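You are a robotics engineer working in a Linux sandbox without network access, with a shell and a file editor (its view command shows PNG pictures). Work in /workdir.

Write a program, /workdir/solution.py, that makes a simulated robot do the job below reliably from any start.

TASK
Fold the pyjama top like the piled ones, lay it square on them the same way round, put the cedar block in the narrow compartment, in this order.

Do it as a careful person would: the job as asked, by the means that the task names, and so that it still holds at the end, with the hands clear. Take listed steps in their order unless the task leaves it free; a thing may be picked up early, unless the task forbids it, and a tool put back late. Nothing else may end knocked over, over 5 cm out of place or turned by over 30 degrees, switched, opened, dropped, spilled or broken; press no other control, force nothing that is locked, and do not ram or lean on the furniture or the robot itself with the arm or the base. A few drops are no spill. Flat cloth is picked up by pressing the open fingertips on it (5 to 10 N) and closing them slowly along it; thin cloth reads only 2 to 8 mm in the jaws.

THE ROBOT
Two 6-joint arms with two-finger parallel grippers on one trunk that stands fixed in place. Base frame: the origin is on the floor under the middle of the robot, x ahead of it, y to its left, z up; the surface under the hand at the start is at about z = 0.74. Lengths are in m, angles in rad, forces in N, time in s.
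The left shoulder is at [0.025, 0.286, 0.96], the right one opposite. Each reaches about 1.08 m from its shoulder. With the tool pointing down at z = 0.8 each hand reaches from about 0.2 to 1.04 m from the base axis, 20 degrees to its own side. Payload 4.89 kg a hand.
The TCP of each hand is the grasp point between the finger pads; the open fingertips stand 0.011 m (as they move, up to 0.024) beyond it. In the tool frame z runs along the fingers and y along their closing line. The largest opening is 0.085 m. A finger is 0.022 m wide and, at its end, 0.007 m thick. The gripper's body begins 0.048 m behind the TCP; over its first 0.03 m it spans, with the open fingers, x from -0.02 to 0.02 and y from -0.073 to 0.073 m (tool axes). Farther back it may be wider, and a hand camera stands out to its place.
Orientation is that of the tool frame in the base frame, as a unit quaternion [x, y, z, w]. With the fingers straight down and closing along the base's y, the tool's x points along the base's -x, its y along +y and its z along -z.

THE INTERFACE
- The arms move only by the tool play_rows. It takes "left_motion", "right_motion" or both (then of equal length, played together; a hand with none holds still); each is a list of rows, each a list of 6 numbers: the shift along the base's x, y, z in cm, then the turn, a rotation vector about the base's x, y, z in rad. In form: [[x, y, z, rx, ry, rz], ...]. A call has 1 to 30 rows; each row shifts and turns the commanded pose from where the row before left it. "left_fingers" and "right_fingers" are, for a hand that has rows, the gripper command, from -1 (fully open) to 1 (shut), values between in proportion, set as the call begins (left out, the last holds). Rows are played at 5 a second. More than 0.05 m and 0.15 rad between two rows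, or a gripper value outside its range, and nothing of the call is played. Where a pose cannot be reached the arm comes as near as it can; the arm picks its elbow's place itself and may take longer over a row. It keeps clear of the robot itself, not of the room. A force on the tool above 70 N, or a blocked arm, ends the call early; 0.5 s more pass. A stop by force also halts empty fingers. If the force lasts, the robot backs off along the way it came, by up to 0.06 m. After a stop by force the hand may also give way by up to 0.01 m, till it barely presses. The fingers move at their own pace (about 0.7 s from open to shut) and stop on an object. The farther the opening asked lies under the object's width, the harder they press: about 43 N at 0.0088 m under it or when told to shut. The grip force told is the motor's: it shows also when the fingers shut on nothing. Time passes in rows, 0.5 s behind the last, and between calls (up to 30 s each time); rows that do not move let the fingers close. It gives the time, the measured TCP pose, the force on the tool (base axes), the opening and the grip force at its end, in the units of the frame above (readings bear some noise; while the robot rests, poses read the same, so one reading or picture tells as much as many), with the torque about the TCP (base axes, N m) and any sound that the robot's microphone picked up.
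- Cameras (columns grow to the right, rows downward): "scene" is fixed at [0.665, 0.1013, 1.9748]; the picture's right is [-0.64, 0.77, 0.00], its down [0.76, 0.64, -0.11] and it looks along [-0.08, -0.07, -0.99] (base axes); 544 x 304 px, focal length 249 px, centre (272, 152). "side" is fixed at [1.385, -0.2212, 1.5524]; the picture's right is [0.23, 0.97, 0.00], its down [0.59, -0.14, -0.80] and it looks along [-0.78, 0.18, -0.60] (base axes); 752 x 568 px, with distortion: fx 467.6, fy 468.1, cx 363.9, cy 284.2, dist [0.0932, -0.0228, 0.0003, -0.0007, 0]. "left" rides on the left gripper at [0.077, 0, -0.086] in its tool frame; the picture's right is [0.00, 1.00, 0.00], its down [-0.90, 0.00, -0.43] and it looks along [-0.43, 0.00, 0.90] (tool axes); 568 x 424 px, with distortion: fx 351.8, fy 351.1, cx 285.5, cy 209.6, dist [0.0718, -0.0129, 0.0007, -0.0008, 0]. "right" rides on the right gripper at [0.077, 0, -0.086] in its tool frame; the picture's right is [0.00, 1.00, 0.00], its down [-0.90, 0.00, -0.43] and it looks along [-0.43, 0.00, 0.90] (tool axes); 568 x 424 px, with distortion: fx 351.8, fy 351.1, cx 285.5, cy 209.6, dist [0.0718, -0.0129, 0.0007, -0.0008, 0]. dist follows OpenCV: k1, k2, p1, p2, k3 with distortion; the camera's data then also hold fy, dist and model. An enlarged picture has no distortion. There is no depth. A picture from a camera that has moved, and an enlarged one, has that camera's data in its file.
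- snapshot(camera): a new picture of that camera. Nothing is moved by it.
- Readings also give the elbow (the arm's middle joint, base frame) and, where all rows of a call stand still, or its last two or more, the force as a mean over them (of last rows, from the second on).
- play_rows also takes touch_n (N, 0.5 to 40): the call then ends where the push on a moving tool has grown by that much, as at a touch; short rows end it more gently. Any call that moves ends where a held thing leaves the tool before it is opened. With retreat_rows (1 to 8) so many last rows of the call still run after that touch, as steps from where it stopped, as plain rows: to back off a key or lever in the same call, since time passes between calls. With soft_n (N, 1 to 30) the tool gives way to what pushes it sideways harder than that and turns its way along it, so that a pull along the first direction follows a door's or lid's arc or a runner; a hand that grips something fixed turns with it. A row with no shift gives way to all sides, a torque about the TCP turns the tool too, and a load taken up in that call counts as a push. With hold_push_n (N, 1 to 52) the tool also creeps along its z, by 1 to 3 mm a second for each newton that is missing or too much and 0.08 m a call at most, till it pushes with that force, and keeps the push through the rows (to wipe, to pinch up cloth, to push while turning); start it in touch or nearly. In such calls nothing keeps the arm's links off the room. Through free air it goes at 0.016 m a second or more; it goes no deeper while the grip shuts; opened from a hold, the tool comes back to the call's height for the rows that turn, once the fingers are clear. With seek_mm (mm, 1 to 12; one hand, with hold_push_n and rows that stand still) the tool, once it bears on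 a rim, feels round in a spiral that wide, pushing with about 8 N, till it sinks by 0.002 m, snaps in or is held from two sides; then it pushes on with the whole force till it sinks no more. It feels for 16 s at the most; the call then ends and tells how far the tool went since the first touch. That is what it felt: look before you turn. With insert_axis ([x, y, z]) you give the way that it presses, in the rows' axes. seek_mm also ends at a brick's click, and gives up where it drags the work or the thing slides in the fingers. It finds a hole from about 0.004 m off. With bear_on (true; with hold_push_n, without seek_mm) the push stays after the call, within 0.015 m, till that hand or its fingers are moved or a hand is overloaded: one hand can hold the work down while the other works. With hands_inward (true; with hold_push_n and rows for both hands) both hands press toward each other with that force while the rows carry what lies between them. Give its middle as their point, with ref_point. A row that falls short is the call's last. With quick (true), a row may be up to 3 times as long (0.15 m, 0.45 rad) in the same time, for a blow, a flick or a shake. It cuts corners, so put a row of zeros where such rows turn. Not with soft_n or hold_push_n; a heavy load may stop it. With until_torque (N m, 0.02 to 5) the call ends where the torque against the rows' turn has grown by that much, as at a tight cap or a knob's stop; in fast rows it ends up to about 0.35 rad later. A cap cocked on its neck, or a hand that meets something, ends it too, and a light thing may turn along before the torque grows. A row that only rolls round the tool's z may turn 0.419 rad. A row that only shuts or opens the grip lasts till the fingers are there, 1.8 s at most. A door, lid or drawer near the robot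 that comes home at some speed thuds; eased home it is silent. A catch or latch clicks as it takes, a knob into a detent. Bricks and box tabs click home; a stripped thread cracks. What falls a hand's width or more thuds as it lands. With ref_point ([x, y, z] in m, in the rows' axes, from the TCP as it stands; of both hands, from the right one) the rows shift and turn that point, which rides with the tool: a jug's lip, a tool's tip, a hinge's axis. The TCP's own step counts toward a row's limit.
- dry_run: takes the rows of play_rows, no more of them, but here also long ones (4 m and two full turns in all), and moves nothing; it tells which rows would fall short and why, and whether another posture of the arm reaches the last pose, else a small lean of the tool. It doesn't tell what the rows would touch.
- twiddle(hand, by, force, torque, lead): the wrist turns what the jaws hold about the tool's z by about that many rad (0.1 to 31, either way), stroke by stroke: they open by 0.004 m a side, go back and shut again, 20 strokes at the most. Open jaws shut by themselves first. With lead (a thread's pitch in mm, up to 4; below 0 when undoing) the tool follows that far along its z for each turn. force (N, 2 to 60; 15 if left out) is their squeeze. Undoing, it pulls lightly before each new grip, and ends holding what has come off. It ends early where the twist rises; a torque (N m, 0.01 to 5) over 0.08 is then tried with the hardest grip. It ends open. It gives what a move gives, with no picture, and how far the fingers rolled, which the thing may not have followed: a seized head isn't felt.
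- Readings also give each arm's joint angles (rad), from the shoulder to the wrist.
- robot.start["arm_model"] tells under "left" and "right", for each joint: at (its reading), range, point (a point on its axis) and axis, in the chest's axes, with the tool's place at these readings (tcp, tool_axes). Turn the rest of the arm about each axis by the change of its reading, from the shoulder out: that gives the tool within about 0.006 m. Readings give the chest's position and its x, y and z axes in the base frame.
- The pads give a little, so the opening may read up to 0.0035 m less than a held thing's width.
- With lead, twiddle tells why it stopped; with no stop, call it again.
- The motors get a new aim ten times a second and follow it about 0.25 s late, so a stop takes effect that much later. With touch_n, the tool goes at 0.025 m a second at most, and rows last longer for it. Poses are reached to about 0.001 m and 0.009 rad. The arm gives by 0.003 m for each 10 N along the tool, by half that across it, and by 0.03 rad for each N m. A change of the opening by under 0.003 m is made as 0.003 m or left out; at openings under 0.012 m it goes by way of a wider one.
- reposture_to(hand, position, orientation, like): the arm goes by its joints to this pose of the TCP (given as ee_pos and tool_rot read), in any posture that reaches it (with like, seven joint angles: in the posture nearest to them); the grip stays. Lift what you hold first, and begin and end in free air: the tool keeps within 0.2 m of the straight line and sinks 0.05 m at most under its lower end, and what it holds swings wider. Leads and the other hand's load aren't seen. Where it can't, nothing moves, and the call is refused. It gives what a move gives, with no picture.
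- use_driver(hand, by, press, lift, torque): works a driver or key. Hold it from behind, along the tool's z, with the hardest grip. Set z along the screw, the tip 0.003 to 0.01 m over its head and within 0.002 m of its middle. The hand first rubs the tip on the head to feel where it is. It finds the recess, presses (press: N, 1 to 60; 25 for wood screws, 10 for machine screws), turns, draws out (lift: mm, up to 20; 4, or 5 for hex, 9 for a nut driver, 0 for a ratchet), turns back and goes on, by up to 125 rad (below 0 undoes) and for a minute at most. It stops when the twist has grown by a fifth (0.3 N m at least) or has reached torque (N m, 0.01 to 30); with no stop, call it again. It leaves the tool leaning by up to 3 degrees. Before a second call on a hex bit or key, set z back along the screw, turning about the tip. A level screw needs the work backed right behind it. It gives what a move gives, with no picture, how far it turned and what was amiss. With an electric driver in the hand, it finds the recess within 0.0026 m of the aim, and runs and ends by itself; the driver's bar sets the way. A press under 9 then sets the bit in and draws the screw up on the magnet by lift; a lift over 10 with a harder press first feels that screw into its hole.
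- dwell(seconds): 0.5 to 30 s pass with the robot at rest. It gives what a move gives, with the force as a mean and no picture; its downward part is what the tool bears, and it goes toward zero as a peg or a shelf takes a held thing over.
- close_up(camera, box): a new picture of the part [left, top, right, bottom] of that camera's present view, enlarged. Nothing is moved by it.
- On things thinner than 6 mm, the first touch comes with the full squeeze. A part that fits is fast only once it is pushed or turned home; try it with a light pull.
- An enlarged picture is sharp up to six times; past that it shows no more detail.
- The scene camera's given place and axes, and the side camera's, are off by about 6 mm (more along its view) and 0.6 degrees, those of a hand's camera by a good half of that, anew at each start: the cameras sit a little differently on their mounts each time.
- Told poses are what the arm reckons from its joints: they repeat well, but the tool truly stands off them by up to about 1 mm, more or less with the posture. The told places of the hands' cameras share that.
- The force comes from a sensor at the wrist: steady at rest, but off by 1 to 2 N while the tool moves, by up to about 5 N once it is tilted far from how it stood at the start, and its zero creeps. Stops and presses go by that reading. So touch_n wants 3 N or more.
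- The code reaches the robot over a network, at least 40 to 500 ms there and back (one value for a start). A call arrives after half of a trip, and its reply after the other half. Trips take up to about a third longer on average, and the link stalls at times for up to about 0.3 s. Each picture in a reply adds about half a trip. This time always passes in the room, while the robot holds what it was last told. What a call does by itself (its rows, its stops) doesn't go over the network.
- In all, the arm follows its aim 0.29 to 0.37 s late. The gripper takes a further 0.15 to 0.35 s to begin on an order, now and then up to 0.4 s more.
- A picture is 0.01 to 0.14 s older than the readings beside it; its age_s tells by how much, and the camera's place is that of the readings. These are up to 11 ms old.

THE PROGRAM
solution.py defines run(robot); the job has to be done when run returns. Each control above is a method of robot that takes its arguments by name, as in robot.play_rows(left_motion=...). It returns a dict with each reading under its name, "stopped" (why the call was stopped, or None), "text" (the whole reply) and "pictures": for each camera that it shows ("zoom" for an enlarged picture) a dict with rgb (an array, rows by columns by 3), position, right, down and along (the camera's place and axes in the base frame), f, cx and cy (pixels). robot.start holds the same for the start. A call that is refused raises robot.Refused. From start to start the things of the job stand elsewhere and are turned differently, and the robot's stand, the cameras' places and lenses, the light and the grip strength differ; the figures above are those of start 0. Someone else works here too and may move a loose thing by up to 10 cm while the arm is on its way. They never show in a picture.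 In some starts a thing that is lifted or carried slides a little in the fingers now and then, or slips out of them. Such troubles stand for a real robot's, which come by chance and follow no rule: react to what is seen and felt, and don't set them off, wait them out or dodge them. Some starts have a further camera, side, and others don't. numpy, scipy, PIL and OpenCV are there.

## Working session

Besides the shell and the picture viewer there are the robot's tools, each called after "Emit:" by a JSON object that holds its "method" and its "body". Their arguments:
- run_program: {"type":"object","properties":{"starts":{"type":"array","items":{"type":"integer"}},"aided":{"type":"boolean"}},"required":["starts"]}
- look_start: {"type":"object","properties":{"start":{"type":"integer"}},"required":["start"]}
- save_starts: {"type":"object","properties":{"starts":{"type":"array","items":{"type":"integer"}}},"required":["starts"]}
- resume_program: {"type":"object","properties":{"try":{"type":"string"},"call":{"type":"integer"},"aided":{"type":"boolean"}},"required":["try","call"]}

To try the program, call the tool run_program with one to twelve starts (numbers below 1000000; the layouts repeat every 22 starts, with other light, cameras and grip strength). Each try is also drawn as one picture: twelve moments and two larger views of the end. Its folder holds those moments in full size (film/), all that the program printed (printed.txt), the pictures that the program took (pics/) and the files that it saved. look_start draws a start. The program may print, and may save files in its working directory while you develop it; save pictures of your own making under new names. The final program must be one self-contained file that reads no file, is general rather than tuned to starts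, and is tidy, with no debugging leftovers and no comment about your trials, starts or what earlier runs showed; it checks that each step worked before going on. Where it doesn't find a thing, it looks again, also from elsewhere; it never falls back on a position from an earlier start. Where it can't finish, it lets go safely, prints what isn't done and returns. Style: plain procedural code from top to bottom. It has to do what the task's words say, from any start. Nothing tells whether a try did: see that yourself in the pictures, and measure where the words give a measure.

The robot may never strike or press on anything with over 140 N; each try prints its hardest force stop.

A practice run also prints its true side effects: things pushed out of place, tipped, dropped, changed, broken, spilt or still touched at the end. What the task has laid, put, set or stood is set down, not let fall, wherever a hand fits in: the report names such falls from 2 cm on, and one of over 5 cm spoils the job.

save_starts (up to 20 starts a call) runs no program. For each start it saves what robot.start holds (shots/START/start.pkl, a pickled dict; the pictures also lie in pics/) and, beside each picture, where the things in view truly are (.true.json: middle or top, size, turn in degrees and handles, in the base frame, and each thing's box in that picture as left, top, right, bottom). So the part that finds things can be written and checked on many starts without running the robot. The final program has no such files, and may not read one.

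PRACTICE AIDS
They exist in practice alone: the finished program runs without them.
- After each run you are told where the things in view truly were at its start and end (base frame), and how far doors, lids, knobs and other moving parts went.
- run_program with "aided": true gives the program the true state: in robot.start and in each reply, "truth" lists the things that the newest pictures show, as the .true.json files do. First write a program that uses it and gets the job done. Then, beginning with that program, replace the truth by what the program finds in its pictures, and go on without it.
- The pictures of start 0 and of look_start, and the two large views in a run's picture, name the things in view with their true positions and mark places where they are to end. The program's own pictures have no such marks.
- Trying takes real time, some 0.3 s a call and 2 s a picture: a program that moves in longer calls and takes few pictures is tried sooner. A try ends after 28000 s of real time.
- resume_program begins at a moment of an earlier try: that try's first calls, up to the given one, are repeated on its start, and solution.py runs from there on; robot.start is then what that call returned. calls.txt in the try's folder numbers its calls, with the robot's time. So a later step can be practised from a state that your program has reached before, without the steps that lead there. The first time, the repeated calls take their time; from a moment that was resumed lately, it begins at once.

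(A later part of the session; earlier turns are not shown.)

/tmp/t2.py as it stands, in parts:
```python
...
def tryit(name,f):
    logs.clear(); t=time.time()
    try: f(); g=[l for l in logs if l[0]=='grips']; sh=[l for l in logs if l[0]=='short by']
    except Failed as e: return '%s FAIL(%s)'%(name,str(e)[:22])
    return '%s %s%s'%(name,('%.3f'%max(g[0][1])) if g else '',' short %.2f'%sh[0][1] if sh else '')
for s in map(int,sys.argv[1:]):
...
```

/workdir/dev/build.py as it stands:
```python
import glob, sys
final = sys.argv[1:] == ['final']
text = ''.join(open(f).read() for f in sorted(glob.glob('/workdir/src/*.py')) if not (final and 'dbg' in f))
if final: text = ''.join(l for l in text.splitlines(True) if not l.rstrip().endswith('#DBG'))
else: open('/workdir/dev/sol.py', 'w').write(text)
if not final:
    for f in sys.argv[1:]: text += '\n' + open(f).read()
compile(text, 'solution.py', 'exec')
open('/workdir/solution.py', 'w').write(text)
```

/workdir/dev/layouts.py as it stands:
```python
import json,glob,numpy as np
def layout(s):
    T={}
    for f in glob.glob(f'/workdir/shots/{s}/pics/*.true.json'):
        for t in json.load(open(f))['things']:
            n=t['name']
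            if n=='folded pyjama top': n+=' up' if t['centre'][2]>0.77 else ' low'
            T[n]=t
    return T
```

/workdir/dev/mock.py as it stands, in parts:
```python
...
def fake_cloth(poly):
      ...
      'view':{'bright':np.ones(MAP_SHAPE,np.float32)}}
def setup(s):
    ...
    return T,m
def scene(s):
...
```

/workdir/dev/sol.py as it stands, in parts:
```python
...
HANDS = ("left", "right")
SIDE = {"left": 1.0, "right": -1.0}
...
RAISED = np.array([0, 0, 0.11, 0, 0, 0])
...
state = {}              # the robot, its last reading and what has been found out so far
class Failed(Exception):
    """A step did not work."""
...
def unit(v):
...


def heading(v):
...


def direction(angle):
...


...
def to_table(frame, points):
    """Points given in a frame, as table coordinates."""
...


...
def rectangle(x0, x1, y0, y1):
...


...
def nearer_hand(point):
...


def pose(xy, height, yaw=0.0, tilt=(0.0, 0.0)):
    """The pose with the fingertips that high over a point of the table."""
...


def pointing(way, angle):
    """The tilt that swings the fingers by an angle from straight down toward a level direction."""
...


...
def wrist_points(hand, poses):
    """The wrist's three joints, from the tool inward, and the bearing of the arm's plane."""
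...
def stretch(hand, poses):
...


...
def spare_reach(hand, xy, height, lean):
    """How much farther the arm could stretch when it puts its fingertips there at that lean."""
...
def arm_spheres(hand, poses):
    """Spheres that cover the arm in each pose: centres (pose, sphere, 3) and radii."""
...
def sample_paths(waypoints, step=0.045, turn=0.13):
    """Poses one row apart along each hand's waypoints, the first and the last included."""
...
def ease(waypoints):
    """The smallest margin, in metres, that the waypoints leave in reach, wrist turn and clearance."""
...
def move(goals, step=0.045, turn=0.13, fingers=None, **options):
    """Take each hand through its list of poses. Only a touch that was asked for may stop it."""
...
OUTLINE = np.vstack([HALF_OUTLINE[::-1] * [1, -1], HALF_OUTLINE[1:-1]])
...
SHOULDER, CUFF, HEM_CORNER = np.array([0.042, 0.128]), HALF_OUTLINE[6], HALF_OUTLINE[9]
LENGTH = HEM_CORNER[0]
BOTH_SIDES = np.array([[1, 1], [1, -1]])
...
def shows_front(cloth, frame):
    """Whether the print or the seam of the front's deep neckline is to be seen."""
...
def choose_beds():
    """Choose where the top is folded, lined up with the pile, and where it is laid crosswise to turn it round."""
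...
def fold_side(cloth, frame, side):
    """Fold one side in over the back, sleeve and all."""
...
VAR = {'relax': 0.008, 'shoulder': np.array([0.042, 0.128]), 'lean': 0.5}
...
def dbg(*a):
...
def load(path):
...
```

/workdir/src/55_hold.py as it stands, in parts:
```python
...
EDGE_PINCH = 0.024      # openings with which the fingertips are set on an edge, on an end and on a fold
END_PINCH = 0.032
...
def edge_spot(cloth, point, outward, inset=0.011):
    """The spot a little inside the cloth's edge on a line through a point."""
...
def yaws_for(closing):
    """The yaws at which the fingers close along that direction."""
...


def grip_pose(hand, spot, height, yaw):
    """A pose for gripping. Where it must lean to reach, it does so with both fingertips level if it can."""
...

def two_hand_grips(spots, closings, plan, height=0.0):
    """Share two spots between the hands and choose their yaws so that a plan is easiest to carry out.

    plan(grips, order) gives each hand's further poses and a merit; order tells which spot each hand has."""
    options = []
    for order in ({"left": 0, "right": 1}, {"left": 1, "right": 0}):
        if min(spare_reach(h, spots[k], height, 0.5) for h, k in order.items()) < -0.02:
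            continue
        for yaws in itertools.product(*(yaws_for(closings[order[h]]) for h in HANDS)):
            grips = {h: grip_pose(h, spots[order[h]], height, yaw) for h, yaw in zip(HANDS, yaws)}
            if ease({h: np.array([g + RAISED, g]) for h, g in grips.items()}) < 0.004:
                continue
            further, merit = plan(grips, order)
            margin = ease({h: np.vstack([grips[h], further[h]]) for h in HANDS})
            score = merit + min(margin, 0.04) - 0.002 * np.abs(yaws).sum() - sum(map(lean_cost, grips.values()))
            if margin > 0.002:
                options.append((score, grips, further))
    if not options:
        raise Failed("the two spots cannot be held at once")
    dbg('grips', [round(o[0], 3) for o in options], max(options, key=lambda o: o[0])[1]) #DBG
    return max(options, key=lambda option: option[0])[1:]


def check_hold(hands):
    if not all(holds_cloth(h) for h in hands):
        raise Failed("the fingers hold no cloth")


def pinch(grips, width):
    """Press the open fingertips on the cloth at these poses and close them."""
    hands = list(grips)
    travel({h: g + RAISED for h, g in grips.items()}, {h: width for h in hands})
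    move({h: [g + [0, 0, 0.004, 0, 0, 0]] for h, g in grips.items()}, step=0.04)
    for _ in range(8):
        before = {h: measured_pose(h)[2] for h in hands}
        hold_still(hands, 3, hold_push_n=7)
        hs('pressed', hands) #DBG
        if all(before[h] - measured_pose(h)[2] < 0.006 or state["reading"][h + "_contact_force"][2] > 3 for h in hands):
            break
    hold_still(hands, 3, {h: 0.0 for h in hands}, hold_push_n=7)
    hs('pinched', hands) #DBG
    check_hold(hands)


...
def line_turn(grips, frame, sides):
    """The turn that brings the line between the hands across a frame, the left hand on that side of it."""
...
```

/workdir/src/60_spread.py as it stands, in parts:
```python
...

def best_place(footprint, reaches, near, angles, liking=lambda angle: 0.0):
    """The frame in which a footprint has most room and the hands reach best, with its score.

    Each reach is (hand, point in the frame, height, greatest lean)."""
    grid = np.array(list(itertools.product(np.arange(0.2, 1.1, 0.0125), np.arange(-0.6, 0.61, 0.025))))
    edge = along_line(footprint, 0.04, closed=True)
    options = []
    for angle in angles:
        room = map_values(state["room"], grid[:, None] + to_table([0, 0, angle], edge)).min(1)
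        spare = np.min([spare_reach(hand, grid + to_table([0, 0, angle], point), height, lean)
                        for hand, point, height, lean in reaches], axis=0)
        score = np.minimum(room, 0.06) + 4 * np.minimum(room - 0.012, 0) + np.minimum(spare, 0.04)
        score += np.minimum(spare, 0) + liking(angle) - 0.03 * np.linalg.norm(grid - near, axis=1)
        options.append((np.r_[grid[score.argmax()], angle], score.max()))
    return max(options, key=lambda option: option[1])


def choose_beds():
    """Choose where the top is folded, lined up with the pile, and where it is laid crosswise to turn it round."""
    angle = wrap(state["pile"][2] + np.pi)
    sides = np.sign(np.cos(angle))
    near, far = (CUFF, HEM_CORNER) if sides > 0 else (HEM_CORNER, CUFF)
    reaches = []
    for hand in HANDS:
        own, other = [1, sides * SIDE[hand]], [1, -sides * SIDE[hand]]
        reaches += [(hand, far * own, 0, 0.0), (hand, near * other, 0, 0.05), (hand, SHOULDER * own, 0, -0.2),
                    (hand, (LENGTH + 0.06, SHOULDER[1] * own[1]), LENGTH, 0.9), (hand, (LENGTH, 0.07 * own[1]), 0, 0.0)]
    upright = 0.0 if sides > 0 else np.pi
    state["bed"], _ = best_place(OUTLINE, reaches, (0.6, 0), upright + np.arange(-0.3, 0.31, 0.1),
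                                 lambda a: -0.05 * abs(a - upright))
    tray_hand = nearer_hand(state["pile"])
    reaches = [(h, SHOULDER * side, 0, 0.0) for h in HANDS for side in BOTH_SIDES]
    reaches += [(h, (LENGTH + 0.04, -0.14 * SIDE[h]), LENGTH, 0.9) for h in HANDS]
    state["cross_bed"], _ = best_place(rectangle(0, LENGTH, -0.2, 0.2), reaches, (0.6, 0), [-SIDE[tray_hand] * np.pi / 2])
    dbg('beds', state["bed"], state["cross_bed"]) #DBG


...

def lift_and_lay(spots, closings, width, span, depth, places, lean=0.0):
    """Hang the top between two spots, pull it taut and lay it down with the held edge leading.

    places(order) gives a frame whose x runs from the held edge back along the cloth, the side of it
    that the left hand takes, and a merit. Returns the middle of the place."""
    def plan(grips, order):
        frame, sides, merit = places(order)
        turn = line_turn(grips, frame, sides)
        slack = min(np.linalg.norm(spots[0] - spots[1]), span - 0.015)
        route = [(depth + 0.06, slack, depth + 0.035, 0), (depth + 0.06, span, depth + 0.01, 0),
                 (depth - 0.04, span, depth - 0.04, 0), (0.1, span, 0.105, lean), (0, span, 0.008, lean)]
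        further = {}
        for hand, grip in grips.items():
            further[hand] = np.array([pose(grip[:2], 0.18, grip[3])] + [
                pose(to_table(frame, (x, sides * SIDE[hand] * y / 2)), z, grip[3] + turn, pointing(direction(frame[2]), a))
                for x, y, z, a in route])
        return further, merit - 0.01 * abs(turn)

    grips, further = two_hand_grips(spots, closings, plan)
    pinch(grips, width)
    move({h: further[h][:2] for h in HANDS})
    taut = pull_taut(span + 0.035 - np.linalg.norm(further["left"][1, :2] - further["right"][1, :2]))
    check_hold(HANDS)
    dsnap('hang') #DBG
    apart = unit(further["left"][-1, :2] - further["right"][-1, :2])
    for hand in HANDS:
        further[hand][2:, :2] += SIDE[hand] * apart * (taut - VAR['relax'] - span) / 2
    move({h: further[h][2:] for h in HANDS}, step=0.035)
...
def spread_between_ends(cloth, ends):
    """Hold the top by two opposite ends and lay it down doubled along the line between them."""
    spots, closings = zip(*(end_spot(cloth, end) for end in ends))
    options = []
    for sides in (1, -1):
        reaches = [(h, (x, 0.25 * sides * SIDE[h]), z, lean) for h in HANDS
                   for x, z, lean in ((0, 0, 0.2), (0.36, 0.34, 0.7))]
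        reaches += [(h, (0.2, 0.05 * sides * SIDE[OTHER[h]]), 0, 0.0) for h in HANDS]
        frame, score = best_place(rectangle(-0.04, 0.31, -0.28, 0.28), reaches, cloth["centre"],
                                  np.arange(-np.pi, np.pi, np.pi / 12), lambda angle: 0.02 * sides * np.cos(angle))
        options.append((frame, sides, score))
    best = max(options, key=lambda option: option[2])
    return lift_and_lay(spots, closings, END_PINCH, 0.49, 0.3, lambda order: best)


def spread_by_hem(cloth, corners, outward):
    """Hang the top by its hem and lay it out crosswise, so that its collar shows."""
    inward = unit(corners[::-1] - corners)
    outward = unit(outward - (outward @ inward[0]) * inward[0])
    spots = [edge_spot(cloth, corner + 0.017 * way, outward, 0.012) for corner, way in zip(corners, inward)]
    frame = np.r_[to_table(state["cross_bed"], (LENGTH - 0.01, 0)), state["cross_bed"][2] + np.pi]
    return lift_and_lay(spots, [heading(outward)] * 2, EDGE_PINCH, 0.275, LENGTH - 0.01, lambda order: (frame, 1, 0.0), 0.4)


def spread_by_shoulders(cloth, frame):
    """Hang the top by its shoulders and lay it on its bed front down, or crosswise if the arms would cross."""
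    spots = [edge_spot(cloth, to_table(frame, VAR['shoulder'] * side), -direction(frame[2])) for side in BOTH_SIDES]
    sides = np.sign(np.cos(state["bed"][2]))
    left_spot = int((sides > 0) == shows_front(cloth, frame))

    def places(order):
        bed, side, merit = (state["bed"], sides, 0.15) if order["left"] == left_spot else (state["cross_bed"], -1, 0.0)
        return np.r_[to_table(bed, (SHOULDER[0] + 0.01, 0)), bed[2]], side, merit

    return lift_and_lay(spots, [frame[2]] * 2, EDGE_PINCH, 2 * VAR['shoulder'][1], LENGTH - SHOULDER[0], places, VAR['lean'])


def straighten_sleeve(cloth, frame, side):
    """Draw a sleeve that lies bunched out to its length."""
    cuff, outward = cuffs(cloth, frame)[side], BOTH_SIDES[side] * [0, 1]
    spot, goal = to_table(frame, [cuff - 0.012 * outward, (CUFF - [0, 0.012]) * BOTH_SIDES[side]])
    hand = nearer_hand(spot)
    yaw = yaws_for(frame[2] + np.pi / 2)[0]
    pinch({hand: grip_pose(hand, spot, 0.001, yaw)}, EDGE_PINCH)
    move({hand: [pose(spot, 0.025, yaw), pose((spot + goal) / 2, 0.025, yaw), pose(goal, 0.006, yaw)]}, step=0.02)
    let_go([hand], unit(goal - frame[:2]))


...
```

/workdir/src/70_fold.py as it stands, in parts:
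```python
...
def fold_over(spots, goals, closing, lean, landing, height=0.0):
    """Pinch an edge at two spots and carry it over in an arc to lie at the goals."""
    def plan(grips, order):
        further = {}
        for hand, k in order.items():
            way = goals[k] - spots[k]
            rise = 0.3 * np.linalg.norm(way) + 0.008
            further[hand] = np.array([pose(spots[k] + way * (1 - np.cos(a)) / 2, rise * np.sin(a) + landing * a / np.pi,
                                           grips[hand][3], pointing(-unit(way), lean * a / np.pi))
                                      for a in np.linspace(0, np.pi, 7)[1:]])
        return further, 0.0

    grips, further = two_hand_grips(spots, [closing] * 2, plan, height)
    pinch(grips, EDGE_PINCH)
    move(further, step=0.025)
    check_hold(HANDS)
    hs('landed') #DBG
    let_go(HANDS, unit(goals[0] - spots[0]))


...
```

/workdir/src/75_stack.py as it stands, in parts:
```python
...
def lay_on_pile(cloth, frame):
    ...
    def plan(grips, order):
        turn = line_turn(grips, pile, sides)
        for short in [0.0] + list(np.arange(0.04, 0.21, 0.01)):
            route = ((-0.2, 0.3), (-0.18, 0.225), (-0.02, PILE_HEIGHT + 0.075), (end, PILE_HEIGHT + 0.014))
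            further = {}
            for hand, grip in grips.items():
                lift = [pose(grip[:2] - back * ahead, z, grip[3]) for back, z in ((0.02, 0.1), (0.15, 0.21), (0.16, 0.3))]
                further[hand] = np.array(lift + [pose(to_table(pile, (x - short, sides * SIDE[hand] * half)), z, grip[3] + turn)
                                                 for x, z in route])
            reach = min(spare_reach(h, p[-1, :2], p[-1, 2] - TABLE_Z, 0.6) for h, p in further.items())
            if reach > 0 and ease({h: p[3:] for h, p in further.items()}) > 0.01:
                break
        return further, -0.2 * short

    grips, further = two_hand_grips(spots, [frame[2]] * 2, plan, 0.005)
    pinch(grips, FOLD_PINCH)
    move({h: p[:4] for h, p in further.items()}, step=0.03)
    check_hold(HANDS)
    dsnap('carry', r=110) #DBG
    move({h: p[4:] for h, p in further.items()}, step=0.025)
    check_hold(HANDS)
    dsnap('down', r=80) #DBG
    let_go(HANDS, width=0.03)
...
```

```bash
cd /workdir; python3 - <<'E'
s=open('src/55_hold.py').read()
old=s[s.index("def two_hand_grips"):s.index("def check_hold")]
new='''def two_hand_grips(spots, closings, plans, height=0.0):
    """Share two spots between the hands and choose their yaws so that a plan is easiest to carry out.

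    plans(grips, order) yields each hand's further poses with a merit; order tells which spot each hand has."""
    options = []
    for order in ({"left": 0, "right": 1}, {"left": 1, "right": 0}):
        if min(spare_reach(h, spots[k], height, 0.5) for h, k in order.items()) < -0.02:
            continue
        for yaws in itertools.product(*(yaws_for(closings[order[h]]) for h in HANDS)):
            grips = {h: grip_pose(h, spots[order[h]], height, yaw) for h, yaw in zip(HANDS, yaws)}
            if ease({h: np.array([g + RAISED, g]) for h, g in grips.items()}) < 0.004:
                continue
            cost = 0.002 * np.abs(yaws).sum() + sum(map(lean_cost, grips.values()))
            for further, merit in plans(grips, order):
                margin = ease({h: np.vstack([grips[h], further[h]]) for h in HANDS})
                if margin > 0.004:
                    options.append((merit + min(margin, 0.04) - cost, grips, further, margin))
    if not options:
        raise Failed("the two spots cannot be held at once")
    dbg('grips', [round(o[0], 3) for o in options], max(options, key=lambda o: o[0])[3], max(options, key=lambda o: o[0])[1]) #DBG
    return max(options, key=lambda option: option[0])[1:3]


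'''
s=s.replace(old,new); open('src/55_hold.py','w').write(s)

s=open('src/60_spread.py').read()
old=s[s.index("    tray_hand = nearer_hand(state[\"pile\"])"):s.index("    dbg('beds'")]
new='''    reaches = [(h, SHOULDER * side, 0, 0.0) for h in HANDS for side in BOTH_SIDES]
    reaches += [(h, (SHORT_RUN + 0.05, 0.14 * SIDE[h]), LENGTH, 0.9) for h in HANDS]
    state["cross_bed"], _ = best_place(rectangle(0, SHORT_RUN + 0.08, -0.2, 0.2), reaches, (0.5, 0), (-np.pi / 2, np.pi / 2))
'''
s=s.replace(old,new)
s=s.replace('''def best_place(''','''SHORT_RUN = 0.26        # so far the top is drawn along when only its upper part has to lie flat


def best_place(''',1)
old=s[s.index("def lift_and_lay"):s.index("    pinch(grips, width)\n    move({h: further[h][:2]")]
new='''def lift_and_lay(spots, closings, width, span, depth, places, lean=0.0):
    """Hang the top between two spots, pull it taut and lay it down with the held edge leading.

    places(order) lists frames whose x runs from the held edge back along the cloth, each with the side
    of it that the left hand takes, the length of the way and a merit. Returns the middle of the place."""
    def plans(grips, order):
        slack = min(np.linalg.norm(spots[0] - spots[1]), span - 0.015)
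        for frame, sides, run, merit in places(order):
            turn = line_turn(grips, frame, sides)
            route = [(run, slack, depth + 0.035, 0), (run, span, depth + 0.01, 0), (run - 0.1, span, depth - 0.04, 0),
                     (0.1, span, 0.105, lean), (0, span, 0.008, lean)]
            further = {}
            for hand, grip in grips.items():
                further[hand] = np.array([pose(grip[:2], 0.18, grip[3])] + [
                    pose(to_table(frame, (x, sides * SIDE[hand] * y / 2)), z, grip[3] + turn, pointing(direction(frame[2]), a))
                    for x, y, z, a in route])
            yield further, merit - 0.01 * abs(turn)

    grips, further = two_hand_grips(spots, closings, plans)
'''
s=s.replace(old,new)
s=s.replace('''        options.append((frame, sides, score))
    best = max(options, key=lambda option: option[2])
    return lift_and_lay(spots, closings, END_PINCH, 0.49, 0.3, lambda order: best)''','''        options.append((frame, sides, 0.36, score))
    return lift_and_lay(spots, closings, END_PINCH, 0.49, 0.3, lambda order: options)''')
old=s[s.index("def spread_by_hem"):s.index("def straighten_sleeve")]
new='''def spread_by_hem(cloth, corners, outward):
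    """Hang the top by its hem and lay it on its bed, so that its collar shows."""
    inward = unit(corners[::-1] - corners)
    outward = unit(outward - (outward @ inward[0]) * inward[0])
    spots = [edge_spot(cloth, corner + 0.017 * way, outward, 0.012) for corner, way in zip(corners, inward)]
    frame = np.r_[to_table(state["bed"], (LENGTH - 0.01, 0)), state["bed"][2] + np.pi]
    places = [(frame, np.sign(np.cos(frame[2])), LENGTH + 0.03, 0.0)]
    return lift_and_lay(spots, [heading(outward)] * 2, EDGE_PINCH, 0.275, LENGTH - 0.01, lambda order: places, 0.4)


def spread_by_shoulders(cloth, frame):
    """Hang the top by its shoulders and lay it on its bed front down, or crosswise if the arms would cross."""
    spots = [edge_spot(cloth, to_table(frame, VAR['shoulder'] * side), -direction(frame[2])) for side in BOTH_SIDES]
    bed, cross_bed = (np.r_[to_table(state[k], (SHOULDER[0] + 0.01, 0)), state[k][2]] for k in ("bed", "cross_bed"))
    sides = np.sign(np.cos(bed[2]))
    left_spot = int((sides > 0) == shows_front(cloth, frame))

    def places(order):
        if order["left"] == left_spot:
            return [(bed, sides, LENGTH + 0.02, 0.15)]
        return [(cross_bed, side, SHORT_RUN, 0.0) for side in (1, -1)]

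    return lift_and_lay(spots, [frame[2]] * 2, EDGE_PINCH, 2 * VAR['shoulder'][1], LENGTH - SHOULDER[0], places, VAR['lean'])


'''
s=s.replace(old,new); open('src/60_spread.py','w').write(s)
s=open('src/70_fold.py').read()
s=s.replace("    def plan(grips, order):","    def plans(grips, order):").replace("        return further, 0.0","        yield further, 0.0").replace("[closing] * 2, plan, height","[closing] * 2, plans, height")
open('src/70_fold.py','w').write(s)
s=open('src/75_stack.py').read()
s=s.replace("    def plan(grips, order):","    def plans(grips, order):").replace("        return further, -0.2 * short","        yield further, -0.2 * short").replace("[frame[2]] * 2, plan, 0.005","[frame[2]] * 2, plans, 0.005")
open('src/75_stack.py','w').write(s)
E
python3 dev/build.py; sed -i "s/('%.3f'%max(g\[0\]\[1\]))/('%.2f m%.3f'%(max(g[0][1]),g[0][2]))/" /tmp/t2.py; cp /tmp/t2.py dev/t_plans.py
(python3 /tmp/t2.py 0 1 2 3 4 5 6 7 8 9 > /tmp/a.txt 2>&1 &  python3 /tmp/t2.py 10 11 12 13 14 15 16 17 18 19 > /tmp/b.txt 2>&1; wait); cat /tmp/a.txt /tmp/b.txt
```

```text
s0 near 0.23 pile [0.78 0.33 0.09] bed [ 0.79 -0.1   3.14] room 0.069 cross [ 0.5   0.   -1.57]
     resh 0.18 m0.079 | cross 0.15 m0.014 | crossF 0.15 m0.014 | bedF -0.01 m0.014 | hem 0.03 m0.102 | s0 0.04 m0.070 | s1 0.04 m0.069 | fh 0.03 m0.050 | lay 0.02 m0.050 short 0.05
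s1 near 0.30 pile [ 0.87  0.28 -0.05] bed [ 0.8  -0.1   3.34] room 0.062 cross [ 0.56  0.   -1.57]
     resh 0.18 m0.079 | cross 0.16 m0.028 | crossF 0.01 m0.013 | bedF FAIL(the two spots cannot b) | hem 0.04 m0.102 | s0 0.04 m0.053 | s1 0.04 m0.087 | fh 0.03 m0.050 | lay 0.02 m0.050 short 0.09
s2 near 0.27 pile [0.82 0.34 0.14] bed [ 0.79 -0.1   3.14] room 0.069 cross [ 0.54  0.   -1.57]
     resh 0.18 m0.079 | cross 0.15 m0.014 | crossF 0.15 m0.014 | bedF -0.01 m0.014 | hem 0.03 m0.102 | s0 0.04 m0.070 | s1 0.04 m0.069 | fh 0.03 m0.050 | lay 0.01 m0.050 short 0.10
s3 near 0.22 pile [ 0.77  0.29 -0.07] bed [ 0.8  -0.12  3.14] room 0.067 cross [ 0.5   0.   -1.57]
     resh 0.18 m0.079 | cross 0.15 m0.014 | crossF 0.15 m0.014 | bedF -0.01 m0.014 | hem 0.03 m0.101 | s0 0.04 m0.067 | s1 0.04 m0.056 | fh 0.03 m0.050 | lay 0.03 m0.050 short -0.00
s4 near 0.34 pile [ 0.5  -0.38  3.07] bed [0.4  0.05 0.  ] room 0.062 cross [ 0.61 -0.05  1.57]
     resh 0.18 m0.066 | cross 0.14 m0.011 | crossF 0.15 m0.013 | bedF -0.01 m0.014 | hem 0.03 m0.072 | s0 FAIL(the arms would meet) | s1 0.02 m0.023 | fh 0.03 m0.050 | lay 0.03 m0.045 short -0.00
s5 near 0.30 pile [0.81 0.44 0.07] bed [0.78 0.   3.14] room 0.060 cross [ 0.56  0.   -1.57]
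     resh 0.18 m0.070 | cross 0.15 m0.014 | crossF 0.15 m0.014 | bedF -0.01 m0.013 | hem 0.03 m0.070 | s0 0.04 m0.074 | s1 0.04 m0.084 | fh 0.03 m0.050 | lay -0.00 m0.043 short 0.18
s6 near 0.32 pile [ 0.91  0.37 -0.07] bed [ 0.8  -0.02  3.14] room 0.063 cross [ 0.59  0.03 -1.57]
     resh 0.18 m0.079 | cross 0.15 m0.014 | crossF 0.15 m0.014 | bedF -0.01 m0.012 | hem 0.03 m0.081 | s0 0.04 m0.079 | s1 0.04 m0.086 | fh 0.03 m0.050 | lay -0.01 m0.050 short 0.20
s7 near 0.23 pile [0.77 0.28 0.03] bed [ 0.8  -0.12  3.14] room 0.060 cross [ 0.5   0.   -1.57]
     resh 0.18 m0.079 | cross 0.15 m0.014 | crossF 0.15 m0.014 | bedF -0.01 m0.014 | hem 0.03 m0.101 | s0 0.04 m0.067 | s1 0.04 m0.056 | fh 0.03 m0.050 | lay 0.03 m0.050 short -0.00
s8 near 0.23 pile [ 0.4  -0.29 -3.12] bed [0.33 0.13 0.  ] room 0.064 cross [0.5  0.   1.57]
     resh 0.18 m0.041 | cross 0.15 m0.014 | crossF 0.15 m0.014 | bedF -0.01 m0.014 | hem 0.03 m0.048 | s0 0.00 m0.056 | s1 0.04 m0.063 | fh 0.03 m0.050 | lay 0.03 m0.050 short 0.04
s9 near 0.20 pile [ 0.78  0.23 -0.05] bed [ 0.8  -0.15  3.34] room 0.071 cross [ 0.5   0.   -1.57]
     resh 0.18 m0.079 | cross 0.17 m0.029 | crossF 0.01 m0.010 | bedF FAIL(the two spots cannot b) | hem 0.04 m0.103 | s0 0.04 m0.049 | s1 0.04 m0.089 | fh 0.03 m0.047 | lay 0.03 m0.050 short 0.00
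s10 near 0.33 pile [0.9  0.29 0.05] bed [ 0.83 -0.1   3.34] room 0.053 cross [ 0.6   0.05 -1.57]
     resh 0.18 m0.079 | cross 0.17 m0.030 | crossF 0.01 m0.011 | bedF FAIL(the two spots cannot b) | hem 0.04 m0.100 | s0 0.04 m0.052 | s1 0.04 m0.079 | fh 0.03 m0.050 | lay 0.01 m0.049 short 0.14
s11 near 0.21 pile [ 0.39 -0.48  3.07] bed [0.43 0.   0.  ] room 0.133 cross [0.5  0.   1.57]
     resh 0.18 m0.080 | cross 0.15 m0.014 | crossF 0.15 m0.014 | bedF -0.01 m0.014 | hem 0.03 m0.085 | s0 FAIL(the two spots cannot b) | s1 FAIL(the two spots cannot b) | fh 0.03 m0.050 | lay -0.01 m0.011 short 0.07
s12 near 0.22 pile [0.76 0.34 0.  ] bed [ 0.76 -0.07  3.14] room 0.064 cross [ 0.5   0.   -1.57]
     resh 0.18 m0.079 | cross 0.15 m0.014 | crossF 0.15 m0.014 | bedF -0.01 m0.014 | hem 0.03 m0.092 | s0 0.04 m0.075 | s1 0.04 m0.089 | fh 0.03 m0.050 | lay 0.03 m0.050 short 0.04
s13 near 0.27 pile [ 0.86  0.34 -0.05] bed [ 0.76 -0.07  3.14] room 0.072 cross [ 0.53  0.   -1.57]
     resh 0.18 m0.079 | cross 0.15 m0.013 | crossF 0.15 m0.014 | bedF -0.01 m0.013 | hem 0.03 m0.092 | s0 0.04 m0.075 | s1 0.04 m0.089 | fh 0.03 m0.050 | lay 0.01 m0.048 short 0.13
s14 near 0.31 pile [0.9  0.38 0.02] bed [ 0.79 -0.05  3.14] room 0.063 cross [ 0.58  0.03 -1.57]
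     resh 0.18 m0.079 | cross 0.15 m0.013 | crossF 0.15 m0.014 | bedF -0.01 m0.012 | hem 0.03 m0.086 | s0 0.04 m0.077 | s1 0.04 m0.086 | fh 0.03 m0.050 | lay -0.01 m0.049 short 0.20
s15 near 0.38 pile [0.94 0.34 0.07] bed [ 0.83 -0.05  3.14] room 0.030 cross [ 0.64  0.08 -1.57]
     resh 0.18 m0.079 | cross 0.15 m0.014 | crossF 0.15 m0.014 | bedF -0.01 m0.011 | hem 0.03 m0.091 | s0 0.04 m0.075 | s1 0.04 m0.064 | fh 0.03 m0.050 | lay -0.01 m0.050 short 0.20
s16 near 0.33 pile [ 0.48 -0.34 -3.05] bed [0.39 0.08 0.  ] room 0.058 cross [ 0.6  -0.05  1.57]
     resh 0.18 m0.059 | cross 0.15 m0.012 | crossF 0.15 m0.014 | bedF -0.01 m0.014 | hem 0.03 m0.065 | s0 -0.01 m0.027 | s1 0.03 m0.034 | fh 0.03 m0.050 | lay 0.03 m0.037 short 0.00
s17 near 0.26 pile [0.86 0.33 0.  ] bed [ 0.76 -0.07  3.14] room 0.064 cross [ 0.53  0.   -1.57]
     resh 0.18 m0.079 | cross 0.15 m0.013 | crossF 0.15 m0.014 | bedF -0.01 m0.013 | hem 0.03 m0.092 | s0 0.04 m0.075 | s1 0.04 m0.089 | fh 0.03 m0.050 | lay 0.01 m0.050 short 0.12
s18 near 0.24 pile [ 0.4  -0.48 -3.14] bed [0.43 0.   0.  ] room 0.135 cross [0.5  0.   1.57]
     resh 0.18 m0.080 | cross 0.15 m0.014 | crossF 0.15 m0.014 | bedF -0.01 m0.014 | hem 0.03 m0.085 | s0 FAIL(the two spots cannot b) | s1 FAIL(the two spots cannot b) | fh 0.03 m0.050 | lay -0.01 m0.011 short 0.09
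s19 near 0.38 pile [ 0.64 -0.33 -3.04] bed [ 0.41  0.08 -0.1 ] room 0.036 cross [ 0.64 -0.07  1.57]
     resh 0.18 m0.084 | cross FAIL(the arms would meet) | crossF 0.15 m0.018 | bedF -0.02 m0.005 | hem 0.03 m0.098 | s0 -0.00 m0.042 | s1 0.04 m0.048 | fh 0.03 m0.051 | lay 0.03 m0.046 short 0.00
```

```bash
cd /workdir; cat > /tmp/t5.py <<'E'
import sys; sys.path.insert(0,'/workdir/dev')
from mock import *
VAR['snaps']=False
T,m=setup(0)
logs=[]
sol.dbg=lambda *a: logs.append(a); sol.say=lambda *a:None
class Stop(Exception): pass
def stop(*a,**k): raise Stop
sol.pinch=stop
sol.cuffs=lambda c,f: CUFF*BOTH_SIDES; sol.hem_corners=lambda c,f: HEM_CORNER*BOTH_SIDES
def score(bed,side):
    logs.clear()
    try: fold_side(None,bed,side)
    except Stop: return max(logs[0][1])
    except Failed: return -0.99
up=float(sys.argv[1]); xs=(0.27,0.34,0.41) if up==0 else (0.72,0.8,0.88)
for a in (0,0.15,0.3,0.45,0.6):
    print('angle',a)
    for x in xs:
        row=[]
        for y in (-0.25,-0.15,-0.05,0.05,0.15,0.25):
            bed=np.array([x,y,up+a]); row.append('%4d/%4d'%(1000*score(bed,0),1000*score(bed,1)))
        print(' ',x,'  '.join(row),flush=True)
E
(python3 /tmp/t5.py 0 > /tmp/a.txt 2>&1 &  python3 /tmp/t5.py 3.14159 > /tmp/b.txt 2>&1; wait); cat /tmp/a.txt /tmp/b.txt
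```

```text
angle 0
  0.27   40/-185    40/  14    40/  40    40/  40    14/  40  -185/  40
  0.34   40/-990    40/ -26    39/  26    27/  39   -26/  40  -990/  40
  0.41   21/-990    40/-202    20/ -26   -26/  20  -202/  40  -990/  21
angle 0.15
  0.27   39/ -80    39/  33    39/  39    39/  39    -3/  39  -990/  39
  0.34   39/-255    39/  -1    39/  39    39/  39  -102/  30  -138/  17
  0.41   39/-990    39/-111    39/  11  -990/  23  -990/   8  -203/-990
angle 0.3
  0.27   39/  -1    39/  39    39/  39    39/  39    39/  39   -39/  17
  0.34   39/-123    39/  23    39/  39    39/  39  -990/  32   -59/  12
  0.41   39/-990    39/ -34    39/  27    39/  39    12/  18  -112/  24
angle 0.45
  0.27   38/  38    38/  38    38/  38    38/  38    38/  38   -10/  31
  0.34   38/ -16    38/  38    38/  38    38/  38    38/  38   -10/  29
  0.41   38/-181    38/   8    38/  38    38/  38    36/  38   -38/  38
angle 0.6
  0.27   38/  38    38/  38    38/  38    38/  38    38/  38    12/  38
  0.34   38/  38    38/  38    38/  38    38/  38    38/  38     4/  38
  0.41   38/ -51    38/  38    38/  38    38/  38    38/  38    -6/  38
angle 0
  0.72   40/  40    40/  40    40/  40    40/  40    40/  40    40/  40
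  0.8   40/  40    40/  40    40/  40    40/  40    40/  40    40/  40
  0.88   26/  40    40/  40    40/  31    32/  40    40/  40    40/  26
angle 0.15
  0.72  -37/  39    39/  39    39/  39    39/  39    39/  39    39/  39
  0.8  -82/  39    39/  39    39/  39    39/  39    39/  39    39/  39
  0.88 -164/  38    39/  39    39/  39    37/  39    37/  39    39/  39
angle 0.3
  0.72 -990/  39  -490/  39    39/  39    39/  39    39/  39    39/  39
  0.8 -990/  39   -52/  39    39/  39    39/  39    39/  39    39/  39
  0.88 -990/-990  -142/  39    34/  39    39/  39     2/  39    39/  39
angle 0.45
  0.72 -990/  38  -990/  38  -220/  38    26/  38    38/  38    38/  38
  0.8 -990/  38  -990/  38  -990/  38    27/  38    38/  38    38/  38
  0.88 -990/-990  -990/  38  -990/  38    14/  38    19/  38    22/  38
angle 0.6
  0.72 -990/  38  -990/  38  -386/  38   -70/  38    38/  38    38/  38
  0.8 -990/  27  -990/  38  -990/  38  -294/  38     2/  38    38/  38
  0.88 -990/-990  -990/  38  -990/  38  -990/  38  -990/  38  -990/  38
```

```bash
cd /workdir; cat > /tmp/t3.py <<'E'
import sys; sys.path.insert(0,'/workdir/dev')
from mock import *
VAR['snaps']=False
T,m=scene(1); choose_beds(); bed=state['bed']; cb=state['cross_bed']
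flat=fake_cloth(to_table(bed,OUTLINE)); sol.shows_front=lambda c,f: True
def ease2(waypoints):
    paths = sample_paths(waypoints, step=0.06, turn=0.3)
    (a, ra), (b, rb) = (arm_spheres(h, paths[h]) for h in HANDS)
    G=(np.linalg.norm(a[:, :, None] - b[:, None], axis=-1) - ra[:, None] - rb); k=np.unravel_index(G.argmin(),G.shape)
    if len(waypoints['left'])>2:
        print('gap %.3f'%G.min(),k,len(G),[ (round(np.abs(p[:,3]-wrist_points(h,p)[3]).max(),2), p[0,3].round(2),p[-1,3].round(2), stretch(h,p).max().round(3)) for h,p in paths.items()], paths['left'][k[0]].round(2),paths['right'][k[0]].round(2))
    return ease(waypoints)
sol.ease=ease2
try: spread_by_shoulders(flat,bed)
except Failed as e: print(e)
print()
spread_by_shoulders(fake_cloth(to_table(cb,OUTLINE)),cb)
E
python3 /tmp/t3.py
```

```text
[   0   0.0] beds [ 0.8    -0.1     3.3416] [ 0.5625  0.     -1.5708]
gap -0.002 (8, 6, 5) 25 [(2.82, -1.37, -3.14, 0.795), (3.86, -1.37, -3.14, 0.667)] [ 0.7  -0.15  1.04 -2.26 -0.07 -0.08] [ 0.61 -0.27  1.04 -2.26  0.    0.  ]
gap -0.010 (11, 12, 15) 25 [(0.99, -1.37, 0.0, 0.795), (1.45, -1.37, 0.0, 0.697)] [ 0.5  -0.24  1.1  -0.3  -0.01 -0.01] [ 0.7 -0.3  1.1 -0.3  0.   0. ]
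gap 0.041 (24, 15, 12) 25 [(2.82, -1.37, -3.14, 0.795), (1.69, 1.77, 0.0, 0.667)] [ 0.69 -0.05  0.75 -3.14 -0.5  -0.  ] [ 0.43 -0.05  0.75  0.   -0.5  -0.  ]
gap -0.010 (11, 12, 15) 25 [(0.99, -1.37, 0.0, 0.795), (3.17, 1.77, 3.14, 0.697)] [ 0.5  -0.24  1.1  -0.3  -0.01 -0.01] [ 0.7  -0.3   1.1   2.84  0.    0.  ]
gap -0.051 (8, 5, 5) 25 [(2.15, 1.77, 0.0, 0.795), (3.86, -1.37, -3.14, 0.667)] [ 0.7  -0.15  1.04  0.89 -0.07 -0.08] [ 0.61 -0.27  1.04 -2.26  0.    0.  ]
gap -0.038 (9, 5, 5) 25 [(4.08, 1.77, 3.14, 0.795), (1.45, -1.37, 0.0, 0.697)] [ 0.57 -0.17  1.05  2.53  0.    0.  ] [ 0.72 -0.28  1.05 -0.61  0.    0.  ]
gap -0.002 (8, 5, 6) 25 [(2.15, 1.77, 0.0, 0.795), (1.69, 1.77, 0.0, 0.667)] [ 0.7  -0.15  1.04  0.89 -0.07 -0.08] [ 0.61 -0.27  1.04  0.89  0.    0.  ]
gap -0.010 (11, 12, 15) 25 [(4.08, 1.77, 3.14, 0.795), (3.17, 1.77, 3.14, 0.697)] [ 0.5  -0.24  1.1   2.84 -0.01 -0.01] [ 0.7  -0.3   1.1   2.84  0.    0.  ]
the two spots cannot be held at once

gap -0.004 (9, 5, 6) 26 [(2.67, 0.0, 1.77, 0.779), (1.88, 0.0, 1.77, 0.772)] [ 0.47 -0.07  1.05  0.98  0.    0.  ] [ 0.38 -0.2   1.05  0.98  0.    0.  ]
gap -0.074 (9, 6, 6) 28 [(2.82, 0.0, -3.14, 0.795), (3.86, 0.0, -3.14, 0.66)] [ 0.55 -0.18  1.03 -1.49  0.    0.  ] [ 0.57 -0.18  1.03 -1.49  0.    0.  ]
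gap 0.013 (9, 12, 15) 22 [(0.93, 0.0, 0.0, 0.794), (0.51, 0.0, 0.0, 0.697)] [ 0.44 -0.27  1.12  0.   -0.02 -0.01] [ 0.68 -0.27  1.12  0.    0.    0.  ]
[   1   0.0] grips [0.013] 0.012859228225591976 {'left': array([ 0.4345, -0.051 ,  0.74  ,  0.    ,  0.    , -0.    ]), 'right': array([ 0.6905, -0.051 ,  0.74  ,  0.    ,  0.    , -0.    ])}
[   1   5.3] pressed l z4.0 w24.0 F[0. 0. 7.] r z4.0 w24.0 F[0. 0. 7.]
[   1   6.6] pinched l z4.0 w3.0 F[0. 0. 7.] r z4.0 w3.0 F[0. 0. 7.]
[   1  11.8] taut 0.29100000000000004 [0.003, 0.003]
```

```bash
cd /workdir; python3 - <<'E'
import pickle
st=pickle.load(open('shots/0/start.pkl','rb'))
for j in st['arm_model']['left']['joints'] if isinstance(st['arm_model']['left'],dict) and 'joints' in st['arm_model']['left'] else st['arm_model']['left'].items(): print(j)
E
```

```text
('at', [0.25447, 0.20054, 0.0, 1.60605, 1.80659, 1.5701, 0.25429])
('range', [[-2.96706, 2.96706], [-1.65806, 1.95477], [0.0, 0.0], [0.03491, 2.86234], [-1.15192, 4.76475], [-2.96706, 2.96706], [-3.05433, 3.05433]])
('point', [[0.06, 0.42, 0.0], [0.0253, 0.2864, 0.0], [0.0253, 0.2864, 0.0], [0.1402, 0.3919, 0.4165], [0.5091, 0.2959, 0.3249], [0.4771, 0.173, 0.3249], [0.5738, 0.1478, 0.2248]])
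('axis', [[0.0, 0.0, -1.0], [0.2518, 0.9678, 0.0], [0.0, 0.0, 0.0], [0.2518, 0.9678, 0.0], [-0.2518, -0.9678, 0.0], [0.9678, -0.2518, -0.0002], [0.0004, 0.0007, 1.0]])
('slides', [False, False, False, False, False, False, False])
('tcp', [0.5738, 0.1477, 0.0828])
('tool_axes', [[-1.0, 0.0002, 0.0004], [0.0002, 1.0, -0.0007], [-0.0004, -0.0007, -1.0]])
```

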